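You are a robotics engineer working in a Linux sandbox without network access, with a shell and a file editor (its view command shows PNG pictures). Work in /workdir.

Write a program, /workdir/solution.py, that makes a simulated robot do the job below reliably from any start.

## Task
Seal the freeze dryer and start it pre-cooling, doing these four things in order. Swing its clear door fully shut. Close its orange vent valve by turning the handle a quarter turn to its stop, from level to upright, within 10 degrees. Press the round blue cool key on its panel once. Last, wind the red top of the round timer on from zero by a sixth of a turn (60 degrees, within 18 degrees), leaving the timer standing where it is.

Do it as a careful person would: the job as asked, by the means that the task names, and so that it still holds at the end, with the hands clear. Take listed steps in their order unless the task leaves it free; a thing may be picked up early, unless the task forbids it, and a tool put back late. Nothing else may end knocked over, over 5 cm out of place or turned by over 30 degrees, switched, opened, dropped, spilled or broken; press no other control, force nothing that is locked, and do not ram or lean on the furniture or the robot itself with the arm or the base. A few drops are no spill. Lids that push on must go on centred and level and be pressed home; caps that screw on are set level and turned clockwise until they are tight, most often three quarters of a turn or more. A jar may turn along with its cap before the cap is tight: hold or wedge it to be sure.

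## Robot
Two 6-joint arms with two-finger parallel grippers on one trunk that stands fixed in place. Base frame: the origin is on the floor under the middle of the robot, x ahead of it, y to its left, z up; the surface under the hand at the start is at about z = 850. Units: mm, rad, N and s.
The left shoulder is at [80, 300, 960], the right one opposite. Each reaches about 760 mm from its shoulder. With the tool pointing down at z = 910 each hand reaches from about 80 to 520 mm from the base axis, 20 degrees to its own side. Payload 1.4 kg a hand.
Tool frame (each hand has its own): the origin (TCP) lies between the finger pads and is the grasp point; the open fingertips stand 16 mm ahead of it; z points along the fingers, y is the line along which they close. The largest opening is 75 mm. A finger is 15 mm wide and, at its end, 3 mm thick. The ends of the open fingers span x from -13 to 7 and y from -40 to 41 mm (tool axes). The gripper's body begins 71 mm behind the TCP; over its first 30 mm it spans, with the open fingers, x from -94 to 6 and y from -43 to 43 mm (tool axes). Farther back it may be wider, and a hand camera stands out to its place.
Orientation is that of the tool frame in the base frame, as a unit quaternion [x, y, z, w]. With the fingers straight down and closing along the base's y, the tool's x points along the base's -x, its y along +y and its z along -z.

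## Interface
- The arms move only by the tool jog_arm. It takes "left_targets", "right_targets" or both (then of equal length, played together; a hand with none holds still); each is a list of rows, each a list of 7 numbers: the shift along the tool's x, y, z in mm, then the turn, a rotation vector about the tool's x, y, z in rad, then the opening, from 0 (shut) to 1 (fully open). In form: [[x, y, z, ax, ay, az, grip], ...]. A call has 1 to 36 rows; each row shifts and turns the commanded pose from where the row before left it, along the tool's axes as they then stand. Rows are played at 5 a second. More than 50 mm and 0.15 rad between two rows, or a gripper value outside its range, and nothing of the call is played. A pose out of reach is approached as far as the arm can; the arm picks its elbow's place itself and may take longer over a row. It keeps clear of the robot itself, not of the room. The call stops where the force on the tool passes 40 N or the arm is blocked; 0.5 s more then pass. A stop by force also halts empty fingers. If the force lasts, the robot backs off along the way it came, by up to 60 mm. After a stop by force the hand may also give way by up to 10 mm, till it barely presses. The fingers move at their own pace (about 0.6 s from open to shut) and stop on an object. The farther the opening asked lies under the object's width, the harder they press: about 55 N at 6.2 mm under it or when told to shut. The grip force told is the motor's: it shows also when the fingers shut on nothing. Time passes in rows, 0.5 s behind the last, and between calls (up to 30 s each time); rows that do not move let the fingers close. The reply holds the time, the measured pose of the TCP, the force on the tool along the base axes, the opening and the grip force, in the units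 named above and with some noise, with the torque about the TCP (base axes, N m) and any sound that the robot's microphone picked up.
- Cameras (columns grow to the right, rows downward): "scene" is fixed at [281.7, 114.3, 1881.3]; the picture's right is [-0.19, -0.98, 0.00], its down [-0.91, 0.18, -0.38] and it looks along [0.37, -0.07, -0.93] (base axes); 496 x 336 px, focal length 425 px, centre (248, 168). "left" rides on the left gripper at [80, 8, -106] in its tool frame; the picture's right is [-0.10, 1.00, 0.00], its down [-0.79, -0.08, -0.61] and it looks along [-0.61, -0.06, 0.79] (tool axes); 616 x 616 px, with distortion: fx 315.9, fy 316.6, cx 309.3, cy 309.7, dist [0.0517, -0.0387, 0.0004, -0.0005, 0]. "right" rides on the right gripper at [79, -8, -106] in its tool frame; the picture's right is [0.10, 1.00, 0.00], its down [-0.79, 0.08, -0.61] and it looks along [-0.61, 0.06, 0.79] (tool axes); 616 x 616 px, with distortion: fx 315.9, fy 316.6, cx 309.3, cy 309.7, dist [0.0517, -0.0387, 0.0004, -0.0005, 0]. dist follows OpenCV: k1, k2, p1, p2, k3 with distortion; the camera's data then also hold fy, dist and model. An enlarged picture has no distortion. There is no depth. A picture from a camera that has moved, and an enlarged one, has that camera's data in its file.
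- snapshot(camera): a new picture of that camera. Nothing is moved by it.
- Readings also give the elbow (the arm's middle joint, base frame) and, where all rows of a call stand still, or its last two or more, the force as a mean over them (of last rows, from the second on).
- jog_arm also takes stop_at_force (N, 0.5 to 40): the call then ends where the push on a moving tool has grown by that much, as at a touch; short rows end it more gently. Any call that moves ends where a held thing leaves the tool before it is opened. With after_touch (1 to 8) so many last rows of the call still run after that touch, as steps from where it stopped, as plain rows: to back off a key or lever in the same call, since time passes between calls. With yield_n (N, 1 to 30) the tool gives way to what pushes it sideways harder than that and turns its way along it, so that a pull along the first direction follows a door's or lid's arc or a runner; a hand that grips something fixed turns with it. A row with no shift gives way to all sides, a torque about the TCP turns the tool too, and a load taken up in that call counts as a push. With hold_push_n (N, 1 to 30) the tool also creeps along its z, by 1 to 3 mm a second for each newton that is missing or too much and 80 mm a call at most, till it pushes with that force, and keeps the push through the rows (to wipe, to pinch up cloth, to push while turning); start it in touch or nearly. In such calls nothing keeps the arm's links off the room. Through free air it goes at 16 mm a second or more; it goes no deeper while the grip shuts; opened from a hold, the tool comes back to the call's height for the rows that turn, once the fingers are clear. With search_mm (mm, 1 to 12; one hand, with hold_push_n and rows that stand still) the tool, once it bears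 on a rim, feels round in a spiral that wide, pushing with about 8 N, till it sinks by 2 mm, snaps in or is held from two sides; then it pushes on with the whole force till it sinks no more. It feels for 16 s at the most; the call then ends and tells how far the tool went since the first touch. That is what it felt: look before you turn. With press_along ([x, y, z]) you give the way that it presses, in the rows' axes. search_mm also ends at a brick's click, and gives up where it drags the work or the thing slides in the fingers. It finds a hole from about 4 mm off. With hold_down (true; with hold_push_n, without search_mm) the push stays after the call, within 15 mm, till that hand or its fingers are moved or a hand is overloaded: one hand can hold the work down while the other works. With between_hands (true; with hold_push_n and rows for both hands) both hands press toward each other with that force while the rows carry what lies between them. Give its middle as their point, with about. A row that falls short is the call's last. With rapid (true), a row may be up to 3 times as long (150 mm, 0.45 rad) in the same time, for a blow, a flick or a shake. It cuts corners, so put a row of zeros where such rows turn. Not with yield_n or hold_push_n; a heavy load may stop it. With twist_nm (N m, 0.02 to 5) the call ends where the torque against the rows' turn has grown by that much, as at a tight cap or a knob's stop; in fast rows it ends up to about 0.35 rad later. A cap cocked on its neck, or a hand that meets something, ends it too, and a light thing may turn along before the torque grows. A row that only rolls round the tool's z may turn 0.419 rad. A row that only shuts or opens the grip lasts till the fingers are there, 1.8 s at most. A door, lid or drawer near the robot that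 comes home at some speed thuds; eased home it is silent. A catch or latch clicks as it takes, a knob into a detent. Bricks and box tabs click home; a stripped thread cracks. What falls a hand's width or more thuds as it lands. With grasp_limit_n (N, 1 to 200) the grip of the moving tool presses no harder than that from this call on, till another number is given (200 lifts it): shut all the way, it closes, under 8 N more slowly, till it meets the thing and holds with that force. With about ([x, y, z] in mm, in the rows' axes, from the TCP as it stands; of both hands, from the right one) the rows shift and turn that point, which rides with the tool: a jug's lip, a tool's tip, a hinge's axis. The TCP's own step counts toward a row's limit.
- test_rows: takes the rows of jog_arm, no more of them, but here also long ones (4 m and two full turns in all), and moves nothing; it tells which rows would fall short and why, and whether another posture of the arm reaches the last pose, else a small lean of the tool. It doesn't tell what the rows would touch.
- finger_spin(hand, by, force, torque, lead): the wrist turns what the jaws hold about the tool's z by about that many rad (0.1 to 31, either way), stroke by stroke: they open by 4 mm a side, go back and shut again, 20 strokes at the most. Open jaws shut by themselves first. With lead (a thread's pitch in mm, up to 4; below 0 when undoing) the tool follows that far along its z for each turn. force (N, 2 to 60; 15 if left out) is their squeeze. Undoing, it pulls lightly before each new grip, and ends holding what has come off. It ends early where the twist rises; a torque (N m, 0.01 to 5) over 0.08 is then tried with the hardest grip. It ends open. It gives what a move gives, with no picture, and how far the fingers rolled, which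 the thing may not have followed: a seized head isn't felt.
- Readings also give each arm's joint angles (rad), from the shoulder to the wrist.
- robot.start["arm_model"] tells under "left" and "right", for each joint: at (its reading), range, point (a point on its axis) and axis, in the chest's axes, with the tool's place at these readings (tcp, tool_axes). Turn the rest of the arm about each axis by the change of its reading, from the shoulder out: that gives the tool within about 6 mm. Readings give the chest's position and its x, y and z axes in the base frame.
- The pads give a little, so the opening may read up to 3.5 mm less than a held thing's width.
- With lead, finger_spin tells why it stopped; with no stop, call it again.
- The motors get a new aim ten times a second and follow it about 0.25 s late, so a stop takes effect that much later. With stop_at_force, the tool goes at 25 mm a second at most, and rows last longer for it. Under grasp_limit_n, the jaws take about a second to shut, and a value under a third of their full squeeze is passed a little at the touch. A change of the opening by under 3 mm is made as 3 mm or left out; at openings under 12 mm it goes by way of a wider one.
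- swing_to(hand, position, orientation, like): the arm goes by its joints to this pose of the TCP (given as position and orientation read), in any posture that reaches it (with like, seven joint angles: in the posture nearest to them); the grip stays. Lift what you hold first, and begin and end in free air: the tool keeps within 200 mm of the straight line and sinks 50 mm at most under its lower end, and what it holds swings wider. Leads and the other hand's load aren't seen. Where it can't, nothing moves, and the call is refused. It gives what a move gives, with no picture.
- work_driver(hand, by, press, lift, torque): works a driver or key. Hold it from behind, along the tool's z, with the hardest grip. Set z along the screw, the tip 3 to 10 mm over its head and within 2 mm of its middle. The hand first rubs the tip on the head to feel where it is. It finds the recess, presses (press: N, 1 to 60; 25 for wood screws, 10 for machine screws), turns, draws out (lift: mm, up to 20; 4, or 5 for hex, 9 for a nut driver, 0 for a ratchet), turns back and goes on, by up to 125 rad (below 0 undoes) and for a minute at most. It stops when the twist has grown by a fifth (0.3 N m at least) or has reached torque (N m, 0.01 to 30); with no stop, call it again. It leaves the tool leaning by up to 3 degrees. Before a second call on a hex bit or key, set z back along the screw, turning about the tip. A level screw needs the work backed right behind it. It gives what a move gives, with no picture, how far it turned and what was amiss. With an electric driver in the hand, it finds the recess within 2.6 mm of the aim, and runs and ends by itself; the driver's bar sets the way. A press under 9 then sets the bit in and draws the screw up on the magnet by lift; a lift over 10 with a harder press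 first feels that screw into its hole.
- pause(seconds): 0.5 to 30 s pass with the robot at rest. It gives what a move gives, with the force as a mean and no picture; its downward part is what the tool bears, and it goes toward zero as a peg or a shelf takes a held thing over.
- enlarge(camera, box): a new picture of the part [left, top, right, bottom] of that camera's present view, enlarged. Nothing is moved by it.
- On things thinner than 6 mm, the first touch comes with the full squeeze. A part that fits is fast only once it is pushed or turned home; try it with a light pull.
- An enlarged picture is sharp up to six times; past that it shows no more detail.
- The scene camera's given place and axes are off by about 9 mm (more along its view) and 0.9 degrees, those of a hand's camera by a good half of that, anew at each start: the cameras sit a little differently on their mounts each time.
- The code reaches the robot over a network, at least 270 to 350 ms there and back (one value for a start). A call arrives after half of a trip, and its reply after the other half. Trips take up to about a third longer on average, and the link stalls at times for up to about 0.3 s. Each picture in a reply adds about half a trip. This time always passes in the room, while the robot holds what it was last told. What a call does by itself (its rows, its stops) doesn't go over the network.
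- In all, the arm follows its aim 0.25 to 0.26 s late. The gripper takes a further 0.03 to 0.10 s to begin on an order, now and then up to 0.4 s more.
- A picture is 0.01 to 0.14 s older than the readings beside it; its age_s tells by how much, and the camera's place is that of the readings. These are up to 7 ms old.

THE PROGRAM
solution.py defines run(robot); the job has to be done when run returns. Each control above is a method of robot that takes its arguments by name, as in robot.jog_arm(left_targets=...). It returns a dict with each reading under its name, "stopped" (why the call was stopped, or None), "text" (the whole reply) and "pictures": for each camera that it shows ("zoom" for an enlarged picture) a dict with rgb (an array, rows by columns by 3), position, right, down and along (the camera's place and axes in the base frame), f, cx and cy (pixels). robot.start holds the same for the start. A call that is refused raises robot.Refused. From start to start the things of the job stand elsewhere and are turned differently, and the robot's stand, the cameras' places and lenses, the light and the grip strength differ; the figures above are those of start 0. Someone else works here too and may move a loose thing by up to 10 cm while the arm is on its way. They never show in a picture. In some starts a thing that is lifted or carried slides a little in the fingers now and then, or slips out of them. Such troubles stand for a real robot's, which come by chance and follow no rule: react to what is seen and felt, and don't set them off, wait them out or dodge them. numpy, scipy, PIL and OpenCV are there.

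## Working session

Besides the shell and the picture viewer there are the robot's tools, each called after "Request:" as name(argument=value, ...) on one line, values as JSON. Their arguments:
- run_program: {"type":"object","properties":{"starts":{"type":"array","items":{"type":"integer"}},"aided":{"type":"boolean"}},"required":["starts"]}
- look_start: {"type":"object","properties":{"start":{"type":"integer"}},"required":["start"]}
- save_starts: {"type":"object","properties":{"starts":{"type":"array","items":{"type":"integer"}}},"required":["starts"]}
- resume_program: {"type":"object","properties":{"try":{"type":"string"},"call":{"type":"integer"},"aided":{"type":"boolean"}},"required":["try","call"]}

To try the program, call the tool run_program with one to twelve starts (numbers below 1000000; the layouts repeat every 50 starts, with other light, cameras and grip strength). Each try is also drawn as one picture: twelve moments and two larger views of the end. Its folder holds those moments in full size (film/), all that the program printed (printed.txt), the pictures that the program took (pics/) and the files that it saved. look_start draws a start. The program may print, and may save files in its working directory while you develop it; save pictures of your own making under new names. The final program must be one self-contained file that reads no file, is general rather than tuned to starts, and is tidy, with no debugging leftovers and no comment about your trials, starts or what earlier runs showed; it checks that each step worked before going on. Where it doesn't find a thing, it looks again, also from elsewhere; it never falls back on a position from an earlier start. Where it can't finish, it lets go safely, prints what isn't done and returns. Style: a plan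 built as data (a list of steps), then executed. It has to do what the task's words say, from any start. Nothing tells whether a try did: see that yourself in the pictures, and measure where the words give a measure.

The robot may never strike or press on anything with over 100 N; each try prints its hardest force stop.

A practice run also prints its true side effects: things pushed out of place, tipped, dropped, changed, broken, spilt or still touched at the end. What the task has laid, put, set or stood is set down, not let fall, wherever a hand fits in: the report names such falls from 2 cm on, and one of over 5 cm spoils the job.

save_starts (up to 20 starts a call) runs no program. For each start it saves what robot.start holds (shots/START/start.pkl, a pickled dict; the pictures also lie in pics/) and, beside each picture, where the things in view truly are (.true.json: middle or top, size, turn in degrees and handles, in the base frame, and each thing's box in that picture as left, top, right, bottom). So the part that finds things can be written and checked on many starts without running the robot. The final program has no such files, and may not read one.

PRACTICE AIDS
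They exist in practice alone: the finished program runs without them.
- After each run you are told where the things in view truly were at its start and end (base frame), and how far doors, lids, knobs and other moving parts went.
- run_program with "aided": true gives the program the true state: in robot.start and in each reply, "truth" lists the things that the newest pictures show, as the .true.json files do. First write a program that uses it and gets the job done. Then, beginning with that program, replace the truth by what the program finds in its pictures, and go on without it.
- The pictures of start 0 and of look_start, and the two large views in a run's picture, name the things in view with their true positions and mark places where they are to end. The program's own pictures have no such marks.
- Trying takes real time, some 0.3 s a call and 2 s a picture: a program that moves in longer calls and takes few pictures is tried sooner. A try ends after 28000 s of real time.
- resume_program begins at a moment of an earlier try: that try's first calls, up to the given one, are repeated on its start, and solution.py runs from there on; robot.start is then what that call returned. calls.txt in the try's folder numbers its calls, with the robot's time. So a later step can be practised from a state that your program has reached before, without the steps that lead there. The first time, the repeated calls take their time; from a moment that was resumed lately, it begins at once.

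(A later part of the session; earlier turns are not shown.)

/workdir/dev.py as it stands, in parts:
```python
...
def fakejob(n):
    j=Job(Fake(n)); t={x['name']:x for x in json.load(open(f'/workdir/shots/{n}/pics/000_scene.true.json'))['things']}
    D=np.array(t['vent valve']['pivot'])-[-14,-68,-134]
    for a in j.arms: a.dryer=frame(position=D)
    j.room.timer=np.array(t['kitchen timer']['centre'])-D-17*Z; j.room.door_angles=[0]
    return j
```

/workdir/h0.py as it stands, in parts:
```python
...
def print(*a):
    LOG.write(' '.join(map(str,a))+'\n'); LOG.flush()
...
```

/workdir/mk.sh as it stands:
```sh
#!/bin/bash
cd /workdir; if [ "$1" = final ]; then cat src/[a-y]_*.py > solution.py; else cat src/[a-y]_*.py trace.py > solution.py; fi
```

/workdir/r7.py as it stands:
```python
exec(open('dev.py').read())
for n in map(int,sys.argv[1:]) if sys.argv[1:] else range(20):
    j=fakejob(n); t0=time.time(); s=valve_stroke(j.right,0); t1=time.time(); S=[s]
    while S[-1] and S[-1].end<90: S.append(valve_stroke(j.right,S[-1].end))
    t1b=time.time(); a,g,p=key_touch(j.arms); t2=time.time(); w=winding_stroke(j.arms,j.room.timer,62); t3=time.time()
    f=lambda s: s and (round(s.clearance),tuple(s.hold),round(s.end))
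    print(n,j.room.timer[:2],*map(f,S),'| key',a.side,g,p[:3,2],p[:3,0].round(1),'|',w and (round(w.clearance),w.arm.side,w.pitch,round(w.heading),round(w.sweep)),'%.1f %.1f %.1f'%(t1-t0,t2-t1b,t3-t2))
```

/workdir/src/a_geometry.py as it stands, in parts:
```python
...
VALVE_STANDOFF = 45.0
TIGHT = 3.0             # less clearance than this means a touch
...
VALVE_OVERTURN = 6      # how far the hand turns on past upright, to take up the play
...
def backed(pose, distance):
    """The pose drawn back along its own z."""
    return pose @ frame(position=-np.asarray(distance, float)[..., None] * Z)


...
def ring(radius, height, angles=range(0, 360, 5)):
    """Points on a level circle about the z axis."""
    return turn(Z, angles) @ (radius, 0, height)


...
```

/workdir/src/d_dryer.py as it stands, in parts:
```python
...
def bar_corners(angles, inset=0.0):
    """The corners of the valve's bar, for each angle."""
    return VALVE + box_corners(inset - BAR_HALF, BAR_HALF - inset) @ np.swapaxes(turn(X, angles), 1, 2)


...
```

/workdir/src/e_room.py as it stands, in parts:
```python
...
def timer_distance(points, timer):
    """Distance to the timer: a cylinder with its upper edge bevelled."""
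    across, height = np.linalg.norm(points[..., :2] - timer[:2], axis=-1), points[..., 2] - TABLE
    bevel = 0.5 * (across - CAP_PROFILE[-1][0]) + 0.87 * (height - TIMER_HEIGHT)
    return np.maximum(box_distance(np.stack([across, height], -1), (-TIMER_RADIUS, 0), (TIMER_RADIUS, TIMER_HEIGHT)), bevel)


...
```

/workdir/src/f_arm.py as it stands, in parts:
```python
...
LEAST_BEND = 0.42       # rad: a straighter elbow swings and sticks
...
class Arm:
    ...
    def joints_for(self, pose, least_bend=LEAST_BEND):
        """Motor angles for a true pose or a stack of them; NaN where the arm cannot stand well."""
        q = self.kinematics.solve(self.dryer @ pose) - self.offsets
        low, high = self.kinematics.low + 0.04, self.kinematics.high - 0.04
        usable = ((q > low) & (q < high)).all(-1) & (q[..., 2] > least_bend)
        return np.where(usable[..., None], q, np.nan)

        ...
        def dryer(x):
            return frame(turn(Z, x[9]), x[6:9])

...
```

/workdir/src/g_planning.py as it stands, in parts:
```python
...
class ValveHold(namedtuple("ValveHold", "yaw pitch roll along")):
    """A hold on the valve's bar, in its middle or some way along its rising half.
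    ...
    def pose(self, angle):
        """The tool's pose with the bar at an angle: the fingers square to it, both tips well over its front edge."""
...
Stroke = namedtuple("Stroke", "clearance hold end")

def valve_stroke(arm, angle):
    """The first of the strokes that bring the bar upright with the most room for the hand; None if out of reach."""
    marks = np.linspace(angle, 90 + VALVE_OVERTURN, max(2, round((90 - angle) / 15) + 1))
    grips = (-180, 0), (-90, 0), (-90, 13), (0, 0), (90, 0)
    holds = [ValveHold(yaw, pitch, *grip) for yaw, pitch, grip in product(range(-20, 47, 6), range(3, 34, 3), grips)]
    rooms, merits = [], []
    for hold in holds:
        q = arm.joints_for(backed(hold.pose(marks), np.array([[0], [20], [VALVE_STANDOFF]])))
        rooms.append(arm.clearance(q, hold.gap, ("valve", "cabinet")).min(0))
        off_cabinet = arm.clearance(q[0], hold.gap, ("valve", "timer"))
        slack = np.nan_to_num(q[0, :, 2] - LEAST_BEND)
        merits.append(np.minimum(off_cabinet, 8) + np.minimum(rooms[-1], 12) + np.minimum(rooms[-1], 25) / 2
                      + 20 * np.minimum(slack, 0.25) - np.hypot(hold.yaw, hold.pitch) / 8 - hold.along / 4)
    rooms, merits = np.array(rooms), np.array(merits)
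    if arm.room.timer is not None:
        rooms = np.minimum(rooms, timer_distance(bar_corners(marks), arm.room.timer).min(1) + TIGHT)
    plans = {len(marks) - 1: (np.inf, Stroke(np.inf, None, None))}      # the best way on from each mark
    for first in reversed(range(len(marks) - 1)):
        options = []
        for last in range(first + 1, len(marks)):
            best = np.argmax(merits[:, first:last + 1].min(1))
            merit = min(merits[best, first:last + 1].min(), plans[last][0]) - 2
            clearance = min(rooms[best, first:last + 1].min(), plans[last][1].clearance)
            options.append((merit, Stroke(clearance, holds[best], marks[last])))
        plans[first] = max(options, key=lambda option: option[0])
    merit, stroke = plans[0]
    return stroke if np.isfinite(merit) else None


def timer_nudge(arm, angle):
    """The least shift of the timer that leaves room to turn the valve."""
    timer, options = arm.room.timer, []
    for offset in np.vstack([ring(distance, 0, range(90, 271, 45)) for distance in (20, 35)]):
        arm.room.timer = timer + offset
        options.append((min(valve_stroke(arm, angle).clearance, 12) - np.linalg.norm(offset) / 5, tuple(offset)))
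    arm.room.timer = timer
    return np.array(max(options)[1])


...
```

```bash
cd /workdir && python - <<'E'
f='src/g_planning.py'; s=open(f).read()
a=s.index("def valve_stroke"); b=s.index("def timer_nudge")
s=s[:a]+'''def valve_stroke(arm, angle):
    """The first of the strokes that bring the bar upright at the least risk; None if the valve is out of reach."""
    marks = np.linspace(angle, 90 + VALVE_OVERTURN, max(2, round((90 - angle) / 15) + 1))
    grips = (-180, 0), (-90, 0), (-90, 13), (0, 0), (90, 0)
    holds = [ValveHold(yaw, pitch, *grip) for yaw, pitch, grip in product(range(-20, 47, 6), range(4, 33, 2), grips)]
    rooms, risks = [], []
    for hold in holds:
        q = arm.joints_for(backed(hold.pose(marks), np.array([[0], [20], [VALVE_STANDOFF]])))
        rooms.append(arm.clearance(q, hold.gap, ("valve", "cabinet")).min(0))
        off_cabinet, slack = arm.clearance(q[0], hold.gap, ("valve", "timer")), np.nan_to_num(q[0, :, 2] - LEAST_BEND)
        risks.append(1 + 30 * np.exp(-rooms[-1] / 4.5) + 5 * np.exp(-off_cabinet / 3) + 3 * np.exp(-slack / 0.12)
                     + (np.hypot(hold.yaw, hold.pitch) / 40) ** 2 + hold.along / 20)
    rooms, risks = np.array(rooms), np.array(risks)
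    if arm.room.timer is not None:
        rooms = np.minimum(rooms, timer_distance(bar_corners(marks), arm.room.timer).min(1) + TIGHT)
    plans = {len(marks) - 1: (0, Stroke(np.inf, None, None))}       # the risk and the best way on from each mark
    for first in reversed(range(len(marks) - 1)):
        options = []
        for last in range(first + 1, len(marks)):
            best = np.argmin(risks[:, first:last + 1].max(1))
            clearance = min(rooms[best, first:last + 1].min(), plans[last][1].clearance)
            options.append((risks[best, first:last + 1].max() + plans[last][0], Stroke(clearance, holds[best], marks[last])))
        plans[first] = min(options, key=lambda option: option[0])
    risk, stroke = plans[0]
    return stroke if np.isfinite(risk) else None


'''+s[b:]
s=s.replace("for offset in np.vstack([ring(distance, 0, range(90, 271, 45)) for distance in (20, 35)]):","for offset in np.vstack([ring(distance, 0, (90, 180, 270)) for distance in (20, 35)]):")
open(f,'w').write(s)
E
python r7.py 0 2 5 7 10 11 12 13 15 17; python - <<'E'
exec(open('/workdir/dev.py').read())
for dx in (8,15,25,35):
    j=fakejob(13); j.right.dryer[0,3]+=dx
    S=[valve_stroke(j.right,0)]
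    while S[-1] and S[-1].end<90: S.append(valve_stroke(j.right,S[-1].end))
    print(dx,[s and (round(s.clearance),tuple(s.hold),round(s.end)) for s in S],timer_nudge(j.right,0) if dx>10 else '')
print(timer_nudge(fakejob(15).right,0))
E
```

```text
0 [-143.   51.] (21, (10, 20, -90, 0), 96) | key right 0 [ 1.   -0.05  0.05] [ 0.1  1.  -0. ] | (29, 'left', 34, 6, 62) 3.5 0.3 0.4
2 [-174. -135.] (17, (-14, 30, -90, 0), 96) | key right 0 [1.   0.   0.05] [ 0.1  0.  -1. ] | (41, 'right', 60, 40, 62) 4.0 0.3 0.5
5 [-390. -190.] (23, (10, 20, -90, 0), 96) | key left 0 [1.   0.   0.05] [ 0.1  0.  -1. ] | (41, 'right', 80, 62, 62) 3.5 0.3 0.9
7 [-199. -125.] (17, (-8, 18, 0, 0), 80) (27, (-2, 16, -180, 0), 96) | key right 0 [1.   0.   0.05] [ 0.1  0.  -1. ] | (41, 'right', 60, 47, 62) 3.9 0.3 0.7
10 [-150.  -94.] (17, (46, 22, -90, 0), 96) | key right 0 [1.   0.   0.05] [ 0.1  0.  -1. ] | (41, 'right', 52, 49, 62) 4.1 0.3 0.6
11 [-109.   43.] (22, (16, 20, -90, 0), 96) | key right 0 [ 1.   -0.05  0.05] [ 0.1  1.  -0. ] | (21, 'left', 30, -9, 31) 3.7 0.3 0.3
12 [-258.  -14.] (23, (10, 20, -90, 0), 96) | key right 0 [ 1.   -0.05  0.05] [ 0.1  1.  -0. ] | (41, 'right', 60, 59, 62) 3.8 0.3 0.8
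13 [-143. -117.] (5, (22, 26, -90, 0), 32) (5, (40, 18, -90, 0), 64) (5, (4, 22, -180, 0), 96) | key right 0 [ 1.   -0.05  0.05] [ 0.1  1.  -0. ] | (41, 'right', 45, 45, 62) 3.7 0.3 0.4
15 [-50. -88.] (-1, (-8, 22, -90, 13), 96) | key right 0 [1.   0.   0.05] [ 0.1  0.  -1. ] | (12, 'right', 30, 41, 31) 4.2 0.3 0.3
17 [-218. -182.] (23, (4, 20, 0, 0), 96) | key right 0 [ 1.   -0.05  0.05] [ 0.1  1.  -0. ] | (41, 'right', 60, 40, 62) 3.7 0.3 0.6
8 [(5, (22, 24, -90, 0), 32), (5, (34, 20, -90, 0), 48), (5, (4, 24, 0, 0), 80), (9, (-8, 10, -90, 13), 96)] 
15 [(4, (22, 22, -90, 0), 32), (4, (-8, 16, 0, 0), 64), (4, (-2, 22, 0, 0), 80), (6, (-8, 8, -90, 13), 96)] [ -0. -35.   0.]
25 [(-4, (10, 14, -90, 13), 16), (-4, (28, 16, -90, 13), 32), (-4, (28, 16, -90, 0), 48), (-4, (-8, 14, 0, 0), 64), (-4, (4, 20, 0, 0), 80), (-4, (-2, 8, -90, 13), 96)] [ -0. -35.   0.]
35 [(-11, (16, 12, -90, 13), 16), (-11, (22, 12, -90, 13), 32), (-11, (28, 12, -90, 0), 48), (-11, (-8, 10, 0, 0), 64), (-11, (-2, 14, 0, 0), 80), (-11, (16, 14, -180, 0), 96)] [ -0. -35.   0.]
[ -0. -35.   0.]
```

```bash
cd /workdir && sed -i 's/for distance in (20, 35)\]/for distance in (18, 30)]/' src/g_planning.py && ./mk.sh
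```

```text
(no output)
```

Request:
run_program(starts=[0,5,7,10,13,15,17,18], aided=true)

```text
start 0: the program ran to its end; ended at 397 s after 122 calls; force stops 1, the hardest at 40 N; side effects: none; picture: runs/027_start0/film.png
truly, at the start (base frame, mm): freeze dryer door middle [700.0, 179.0, 1030.0], turned to 40.0 degrees (shut 0.0, open 115.0); vent valve middle [775.0, -100.0, 928.0], turned to 90.0 degrees (shut 0.0, open 90.0); cool key middle [796.0, -32.0, 1062.0], slid to -0.0 (shut 0.0, open 2.0); dial middle [657.0, 19.0, 898.0], turned to 0.0 degrees (shut 0.0, open 355.0); kitchen timer middle [657.0, 19.0, 867.0], turned -146.0 degrees; left cupboard door middle [429.0, 264.0, 460.0], turned to 0.0 degrees (shut 0.0, open 108.0)
truly, at the end (base frame, mm): freeze dryer door middle [786.0, 148.0, 1030.0], turned to 0.0 degrees (shut 0.0, open 115.0); vent valve middle [775.0, -100.0, 928.0], turned to -0.0 degrees (shut 0.0, open 90.0); cool key middle [796.0, -32.0, 1062.0], slid to -0.0 (shut 0.0, open 2.0); dial middle [657.0, 19.0, 898.0], turned to 0.0 degrees (shut 0.0, open 355.0)
truly, parts that move: freeze dryer door turns from 0 (shut) to 115 (open) degrees: 40 at the start, 0 to 40 on the way, 0 at the end; vent valve turns from 0 (shut) to 90 (open) degrees: 90 at the start, -0 to 90 on the way, -0 at the end; cool key slides from 0 (shut) to 2 (open) mm: -0 at the start, -0 to -0 on the way, -0 at the end; dial turns from 0 (shut) to 355 (open) degrees: 0 at the start, 0 to 0 on the way, 0 at the end; left cupboard door turns from 0 (shut) to 108 (open) degrees: 0 at the start, 0 to 0 on the way, 0 at the end; vacuum key slides from 0 (shut) to 2 (open) mm: -0 at the start, -0 to -0 on the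 way, -0 at the end; freeze dryer power switch turns from 11 (shut) to -11 (open) degrees: -11 at the start, -11 to -11 on the way, -11 at the end; spray bottle trigger turns from 0 (shut) to 20 (open) degrees: -0 at the start, -0 to -0 on the way, -0 at the end
press the cool key: the left arm was stopped: stopped in row 31 (left hand): the force on the tool passed its limit at 40 N (the readings are from after the stop); the commanded pose is now the measured one
Not done: press the cool key, wind the timer

start 5: the program ran to its end; ended at 375 s after 122 calls; force stops 0; side effects: none; picture: runs/027_start5/film.png
truly, at the start (base frame, mm): freeze dryer door middle [650.0, 279.0, 1030.0], turned to 40.0 degrees (shut 0.0, open 115.0); vent valve middle [724.0, 0.0, 928.0], turned to 90.0 degrees (shut 0.0, open 90.0); cool key middle [746.0, 68.0, 1062.0], slid to -0.0 (shut 0.0, open 2.0); dial middle [360.0, -122.0, 898.0], turned to 0.0 degrees (shut 0.0, open 355.0); kitchen timer middle [360.0, -122.0, 867.0], turned 60.0 degrees; freeze dryer power switch middle [743.0, 80.0, 920.0], turned to -11.0 degrees (shut 11.0, open -11.0)
truly, at the end (base frame, mm): freeze dryer door middle [736.0, 248.0, 1030.0], turned to 0.0 degrees (shut 0.0, open 115.0); vent valve middle [724.0, 0.0, 928.0], turned to -0.0 degrees (shut 0.0, open 90.0); cool key middle [746.0, 68.0, 1062.0], slid to -0.0 (shut 0.0, open 2.0); dial middle [358.0, -121.0, 898.0], turned to 62.6 degrees (shut 0.0, open 355.0); kitchen timer middle [358.0, -121.0, 867.0], turned 59.0 degrees
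truly, parts that move: freeze dryer door turns from 0 (shut) to 115 (open) degrees: 40 at the start, 0 to 40 on the way, 0 at the end; vent valve turns from 0 (shut) to 90 (open) degrees: 90 at the start, -0 to 90 on the way, -0 at the end; cool key slides from 0 (shut) to 2 (open) mm: -0 at the start, -0 to -0 on the way, -0 at the end; dial turns from 0 (shut) to 355 (open) degrees: 0 at the start, 0 to 64.3 on the way, 62.6 at the end; freeze dryer power switch turns from 11 (shut) to -11 (open) degrees: -11 at the start, -11 to -11 on the way, -11 at the end; vacuum key slides from 0 (shut) to 2 (open) mm: -0 at the start, -0 to -0 on the way, -0 at the end; spray bottle trigger turns from 0 (shut) to 20 (open) degrees: -0 at the start, -0 to -0 on the way, -0 at the end
All done; the timer is wound by 61 degrees.

start 7: the program ran to its end; ended at 272 s after 105 calls; force stops 0; side effects: none; picture: runs/027_start7/film.png
truly, at the start (base frame, mm): freeze dryer door middle [650.0, 179.0, 1030.0], turned to 40.0 degrees (shut 0.0, open 115.0); vent valve middle [724.0, -100.0, 928.0], turned to 90.0 degrees (shut 0.0, open 90.0); cool key middle [746.0, -32.0, 1062.0], slid to -0.0 (shut 0.0, open 2.0); dial middle [551.0, -157.0, 898.0], turned to 0.0 degrees (shut 0.0, open 355.0); kitchen timer middle [551.0, -157.0, 867.0], turned 162.0 degrees; vacuum key middle [746.0, -94.0, 1062.0], slid to -0.0 (shut 0.0, open 2.0); freeze dryer power switch middle [743.0, -20.0, 920.0], turned to -11.0 degrees (shut 11.0, open -11.0)
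truly, at the end (base frame, mm): freeze dryer door middle [736.0, 148.0, 1030.0], turned to 0.0 degrees (shut 0.0, open 115.0); vent valve middle [724.0, -100.0, 928.0], turned to -0.0 degrees (shut 0.0, open 90.0); cool key middle [746.0, -32.0, 1062.0], slid to -0.0 (shut 0.0, open 2.0); dial middle [553.0, -155.0, 898.0], turned to 56.8 degrees (shut 0.0, open 355.0); kitchen timer middle [553.0, -155.0, 867.0], turned 157.0 degrees; vacuum key middle [746.0, -94.0, 1062.0], slid to -0.0 (shut 0.0, open 2.0)
truly, parts that move: freeze dryer door turns from 0 (shut) to 115 (open) degrees: 40 at the start, 0 to 40 on the way, 0 at the end; vent valve turns from 0 (shut) to 90 (open) degrees: 90 at the start, -0 to 90 on the way, -0 at the end; cool key slides from 0 (shut) to 2 (open) mm: -0 at the start, -0 to -0 on the way, -0 at the end; dial turns from 0 (shut) to 355 (open) degrees: 0 at the start, 0 to 58.7 on the way, 56.8 at the end; vacuum key slides from 0 (shut) to 2 (open) mm: -0 at the start, -0 to -0 on the way, -0 at the end; freeze dryer power switch turns from 11 (shut) to -11 (open) degrees: -11 at the start, -11 to -11 on the way, -11 at the end
All done; the timer is wound by 58 degrees.

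start 10: the program ran to its end; ended at 242 s after 90 calls; force stops 0; side effects: none; picture: runs/027_start10/film.png
truly, at the start (base frame, mm): freeze dryer door middle [650.0, 179.0, 1030.0], turned to 40.0 degrees (shut 0.0, open 115.0); vent valve middle [724.0, -100.0, 928.0], turned to 90.0 degrees (shut 0.0, open 90.0); cool key middle [746.0, -32.0, 1062.0], slid to -0.0 (shut 0.0, open 2.0); dial middle [600.0, -126.0, 898.0], turned to 0.0 degrees (shut 0.0, open 355.0); kitchen timer middle [600.0, -126.0, 867.0], turned -136.0 degrees; vacuum key middle [746.0, -94.0, 1062.0], slid to -0.0 (shut 0.0, open 2.0); freeze dryer power switch middle [743.0, -20.0, 920.0], turned to -11.0 degrees (shut 11.0, open -11.0)
truly, at the end (base frame, mm): freeze dryer door middle [736.0, 148.0, 1030.0], turned to 0.0 degrees (shut 0.0, open 115.0); vent valve middle [724.0, -100.0, 928.0], turned to -0.0 degrees (shut 0.0, open 90.0); cool key middle [746.0, -32.0, 1062.0], slid to -0.0 (shut 0.0, open 2.0); dial middle [602.0, -121.0, 898.0], turned to 52.4 degrees (shut 0.0, open 355.0); kitchen timer middle [602.0, -121.0, 867.0], turned -147.0 degrees; vacuum key middle [746.0, -94.0, 1062.0], slid to -0.0 (shut 0.0, open 2.0)
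truly, parts that move: freeze dryer door turns from 0 (shut) to 115 (open) degrees: 40 at the start, 0 to 40 on the way, 0 at the end; vent valve turns from 0 (shut) to 90 (open) degrees: 90 at the start, -0 to 90 on the way, -0 at the end; cool key slides from 0 (shut) to 2 (open) mm: -0 at the start, -0 to -0 on the way, -0 at the end; dial turns from 0 (shut) to 355 (open) degrees: 0 at the start, 0 to 54.7 on the way, 52.4 at the end; vacuum key slides from 0 (shut) to 2 (open) mm: -0 at the start, -0 to -0 on the way, -0 at the end; freeze dryer power switch turns from 11 (shut) to -11 (open) degrees: -11 at the start, -11 to -11 on the way, -11 at the end
All done; the timer is wound by 60 degrees.

start 13: the program ran to its end; ended at 449 s after 168 calls; force stops 0; side effects: none; picture: runs/027_start13/film.png
truly, at the start (base frame, mm): freeze dryer door middle [700.0, 179.0, 1030.0], turned to 40.0 degrees (shut 0.0, open 115.0); vent valve middle [775.0, -100.0, 928.0], turned to 90.0 degrees (shut 0.0, open 90.0); cool key middle [796.0, -32.0, 1062.0], slid to -0.0 (shut 0.0, open 2.0); dial middle [657.0, -149.0, 898.0], turned to 0.0 degrees (shut 0.0, open 355.0); kitchen timer middle [657.0, -149.0, 867.0], turned 32.0 degrees; left cupboard door middle [429.0, 264.0, 460.0], turned to 0.0 degrees (shut 0.0, open 108.0); right cupboard door middle [429.0, -164.0, 460.0], turned to 0.0 degrees (shut 0.0, open 108.0)
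truly, at the end (base frame, mm): freeze dryer door middle [786.0, 148.0, 1030.0], turned to 0.0 degrees (shut 0.0, open 115.0); vent valve middle [775.0, -100.0, 928.0], turned to 58.5 degrees (shut 0.0, open 90.0); cool key middle [796.0, -32.0, 1062.0], slid to -0.0 (shut 0.0, open 2.0); dial middle [657.0, -149.0, 898.0], turned to 0.0 degrees (shut 0.0, open 355.0); kitchen timer middle [657.0, -149.0, 867.0], turned 32.0 degrees
truly, parts that move: freeze dryer door turns from 0 (shut) to 115 (open) degrees: 40 at the start, 0 to 40 on the way, 0 at the end; vent valve turns from 0 (shut) to 90 (open) degrees: 90 at the start, 58.3 to 90 on the way, 58.5 at the end; cool key slides from 0 (shut) to 2 (open) mm: -0 at the start, -0 to -0 on the way, -0 at the end; dial turns from 0 (shut) to 355 (open) degrees: 0 at the start, 0 to 0 on the way, 0 at the end; left cupboard door turns from 0 (shut) to 108 (open) degrees: 0 at the start, 0 to 0 on the way, 0 at the end; right cupboard door turns from 0 (shut) to 108 (open) degrees: 0 at the start, 0 to 0 on the way, 0 at the end; vacuum key slides from 0 (shut) to 2 (open) mm: -0 at the start, -0 to -0 on the way, -0 at the end; freeze dryer power switch turns from 11 (shut) to -11 (open) degrees: -11 at the start, -11 to -11 on the way, -11 at the end
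close the vent valve: the fingers missed the valve
close the vent valve: the fingers missed the valve
close the vent valve: a pose is out of the right arm's reach
close the vent valve: the fingers missed the valve
close the vent valve: the fingers missed the valve
close the vent valve: a pose is out of the right arm's reach
close the vent valve: the fingers missed the valve
Not done: close the vent valve, press the cool key, wind the timer

start 15: the program ran to its end; ended at 300 s after 116 calls; force stops 0; side effects: none; picture: runs/027_start15/film.png
truly, at the start (base frame, mm): freeze dryer door middle [650.0, 179.0, 1030.0], turned to 40.0 degrees (shut 0.0, open 115.0); vent valve middle [724.0, -100.0, 928.0], turned to 90.0 degrees (shut 0.0, open 90.0); cool key middle [746.0, -32.0, 1062.0], slid to -0.0 (shut 0.0, open 2.0); dial middle [700.0, -120.0, 898.0], turned to 0.0 degrees (shut 0.0, open 355.0); kitchen timer middle [700.0, -120.0, 867.0], turned 178.0 degrees; vacuum key middle [746.0, -94.0, 1062.0], slid to -0.0 (shut 0.0, open 2.0); freeze dryer power switch middle [743.0, -20.0, 920.0], turned to -11.0 degrees (shut 11.0, open -11.0)
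truly, at the end (base frame, mm): freeze dryer door middle [736.0, 148.0, 1030.0], turned to 0.0 degrees (shut 0.0, open 115.0); vent valve middle [724.0, -100.0, 928.0], turned to -0.0 degrees (shut 0.0, open 90.0); cool key middle [746.0, -32.0, 1062.0], slid to -0.0 (shut 0.0, open 2.0); dial middle [700.0, -139.0, 898.0], turned to 14.2 degrees (shut 0.0, open 355.0); kitchen timer middle [700.0, -139.0, 867.0], turned 175.0 degrees; vacuum key middle [746.0, -94.0, 1062.0], slid to -0.0 (shut 0.0, open 2.0)
truly, parts that move: freeze dryer door turns from 0 (shut) to 115 (open) degrees: 40 at the start, 0 to 40 on the way, 0 at the end; vent valve turns from 0 (shut) to 90 (open) degrees: 90 at the start, -0 to 90 on the way, -0 at the end; cool key slides from 0 (shut) to 2 (open) mm: -0 at the start, -0 to -0 on the way, -0 at the end; dial turns from 0 (shut) to 355 (open) degrees: 0 at the start, 0 to 16.6 on the way, 14.2 at the end; vacuum key slides from 0 (shut) to 2 (open) mm: -0 at the start, -0 to -0 on the way, -0 at the end; freeze dryer power switch turns from 11 (shut) to -11 (open) degrees: -11 at the start, -11 to -11 on the way, -11 at the end
wind the timer: the timer is out of reach
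wind the timer: the timer is out of reach
wind the timer: the timer is out of reach
wind the timer: the timer is out of reach
wind the timer: the timer is out of reach
wind the timer: the timer is out of reach
wind the timer: the timer is out of reach
Not done: wind the timer

start 17: the program ran to its end; ended at 239 s after 85 calls; force stops 0; side effects: none; picture: runs/027_start17/film.png
truly, at the start (base frame, mm): freeze dryer door middle [700.0, 179.0, 1030.0], turned to 40.0 degrees (shut 0.0, open 115.0); vent valve middle [775.0, -100.0, 928.0], turned to 90.0 degrees (shut 0.0, open 90.0); cool key middle [796.0, -32.0, 1062.0], slid to -0.0 (shut 0.0, open 2.0); dial middle [582.0, -214.0, 898.0], turned to 0.0 degrees (shut 0.0, open 355.0); kitchen timer middle [582.0, -214.0, 867.0], turned -59.0 degrees; left cupboard door middle [429.0, 264.0, 460.0], turned to 0.0 degrees (shut 0.0, open 108.0); right cupboard door middle [429.0, -164.0, 460.0], turned to 0.0 degrees (shut 0.0, open 108.0)
truly, at the end (base frame, mm): freeze dryer door middle [786.0, 148.0, 1030.0], turned to 0.0 degrees (shut 0.0, open 115.0); vent valve middle [775.0, -100.0, 928.0], turned to -0.0 degrees (shut 0.0, open 90.0); cool key middle [796.0, -32.0, 1062.0], slid to -0.0 (shut 0.0, open 2.0); dial middle [581.0, -212.0, 898.0], turned to 60.0 degrees (shut 0.0, open 355.0); kitchen timer middle [581.0, -212.0, 867.0], turned -62.0 degrees
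truly, parts that move: freeze dryer door turns from 0 (shut) to 115 (open) degrees: 40 at the start, 0 to 40 on the way, 0 at the end; vent valve turns from 0 (shut) to 90 (open) degrees: 90 at the start, -0 to 90 on the way, -0 at the end; cool key slides from 0 (shut) to 2 (open) mm: -0 at the start, -0 to -0 on the way, -0 at the end; dial turns from 0 (shut) to 355 (open) degrees: 0 at the start, 0 to 62.3 on the way, 60 at the end; left cupboard door turns from 0 (shut) to 108 (open) degrees: 0 at the start, 0 to 0 on the way, 0 at the end; right cupboard door turns from 0 (shut) to 108 (open) degrees: 0 at the start, 0 to 0 on the way, 0 at the end; vacuum key slides from 0 (shut) to 2 (open) mm: -0 at the start, -0 to -0 on the way, -0 at the end; freeze dryer power switch turns from 11 (shut) to -11 (open) degrees: -11 at the start, -11 to -11 on the way, -11 at the end
All done; the timer is wound by 64 degrees.

start 18: the program ran to its end; ended at 248 s after 85 calls; force stops 0; side effects: none; picture: runs/027_start18/film.png
truly, at the start (base frame, mm): freeze dryer door middle [650.0, 279.0, 1030.0], turned to 40.0 degrees (shut 0.0, open 115.0); vent valve middle [724.0, 0.0, 928.0], turned to 90.0 degrees (shut 0.0, open 90.0); cool key middle [746.0, 68.0, 1062.0], slid to -0.0 (shut 0.0, open 2.0); dial middle [474.0, -144.0, 898.0], turned to 0.0 degrees (shut 0.0, open 355.0); kitchen timer middle [474.0, -144.0, 867.0], turned 62.0 degrees; freeze dryer power switch middle [743.0, 80.0, 920.0], turned to -11.0 degrees (shut 11.0, open -11.0)
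truly, at the end (base frame, mm): freeze dryer door middle [736.0, 248.0, 1030.0], turned to 0.0 degrees (shut 0.0, open 115.0); vent valve middle [724.0, 0.0, 928.0], turned to -0.0 degrees (shut 0.0, open 90.0); cool key middle [746.0, 68.0, 1062.0], slid to -0.0 (shut 0.0, open 2.0); dial middle [473.0, -144.0, 898.0], turned to 61.8 degrees (shut 0.0, open 355.0); kitchen timer middle [473.0, -144.0, 867.0], turned 61.0 degrees
truly, parts that move: freeze dryer door turns from 0 (shut) to 115 (open) degrees: 40 at the start, 0 to 40 on the way, 0 at the end; vent valve turns from 0 (shut) to 90 (open) degrees: 90 at the start, -0 to 90 on the way, -0 at the end; cool key slides from 0 (shut) to 2 (open) mm: -0 at the start, -0 to -0 on the way, -0 at the end; dial turns from 0 (shut) to 355 (open) degrees: 0 at the start, 0 to 64 on the way, 61.8 at the end; freeze dryer power switch turns from 11 (shut) to -11 (open) degrees: -11 at the start, -11 to -11 on the way, -11 at the end; vacuum key slides from 0 (shut) to 2 (open) mm: -0 at the start, -0 to -0 on the way, -0 at the end; spray bottle trigger turns from 0 (shut) to 20 (open) degrees: -0 at the start, -0 to -0 on the way, -0 at the end; second manifold knob turns from 0 (shut) to 180 (open) degrees: 0 at the start, 0 to 0 on the way, 0 at the end
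All done; the timer is wound by 60 degrees.
```

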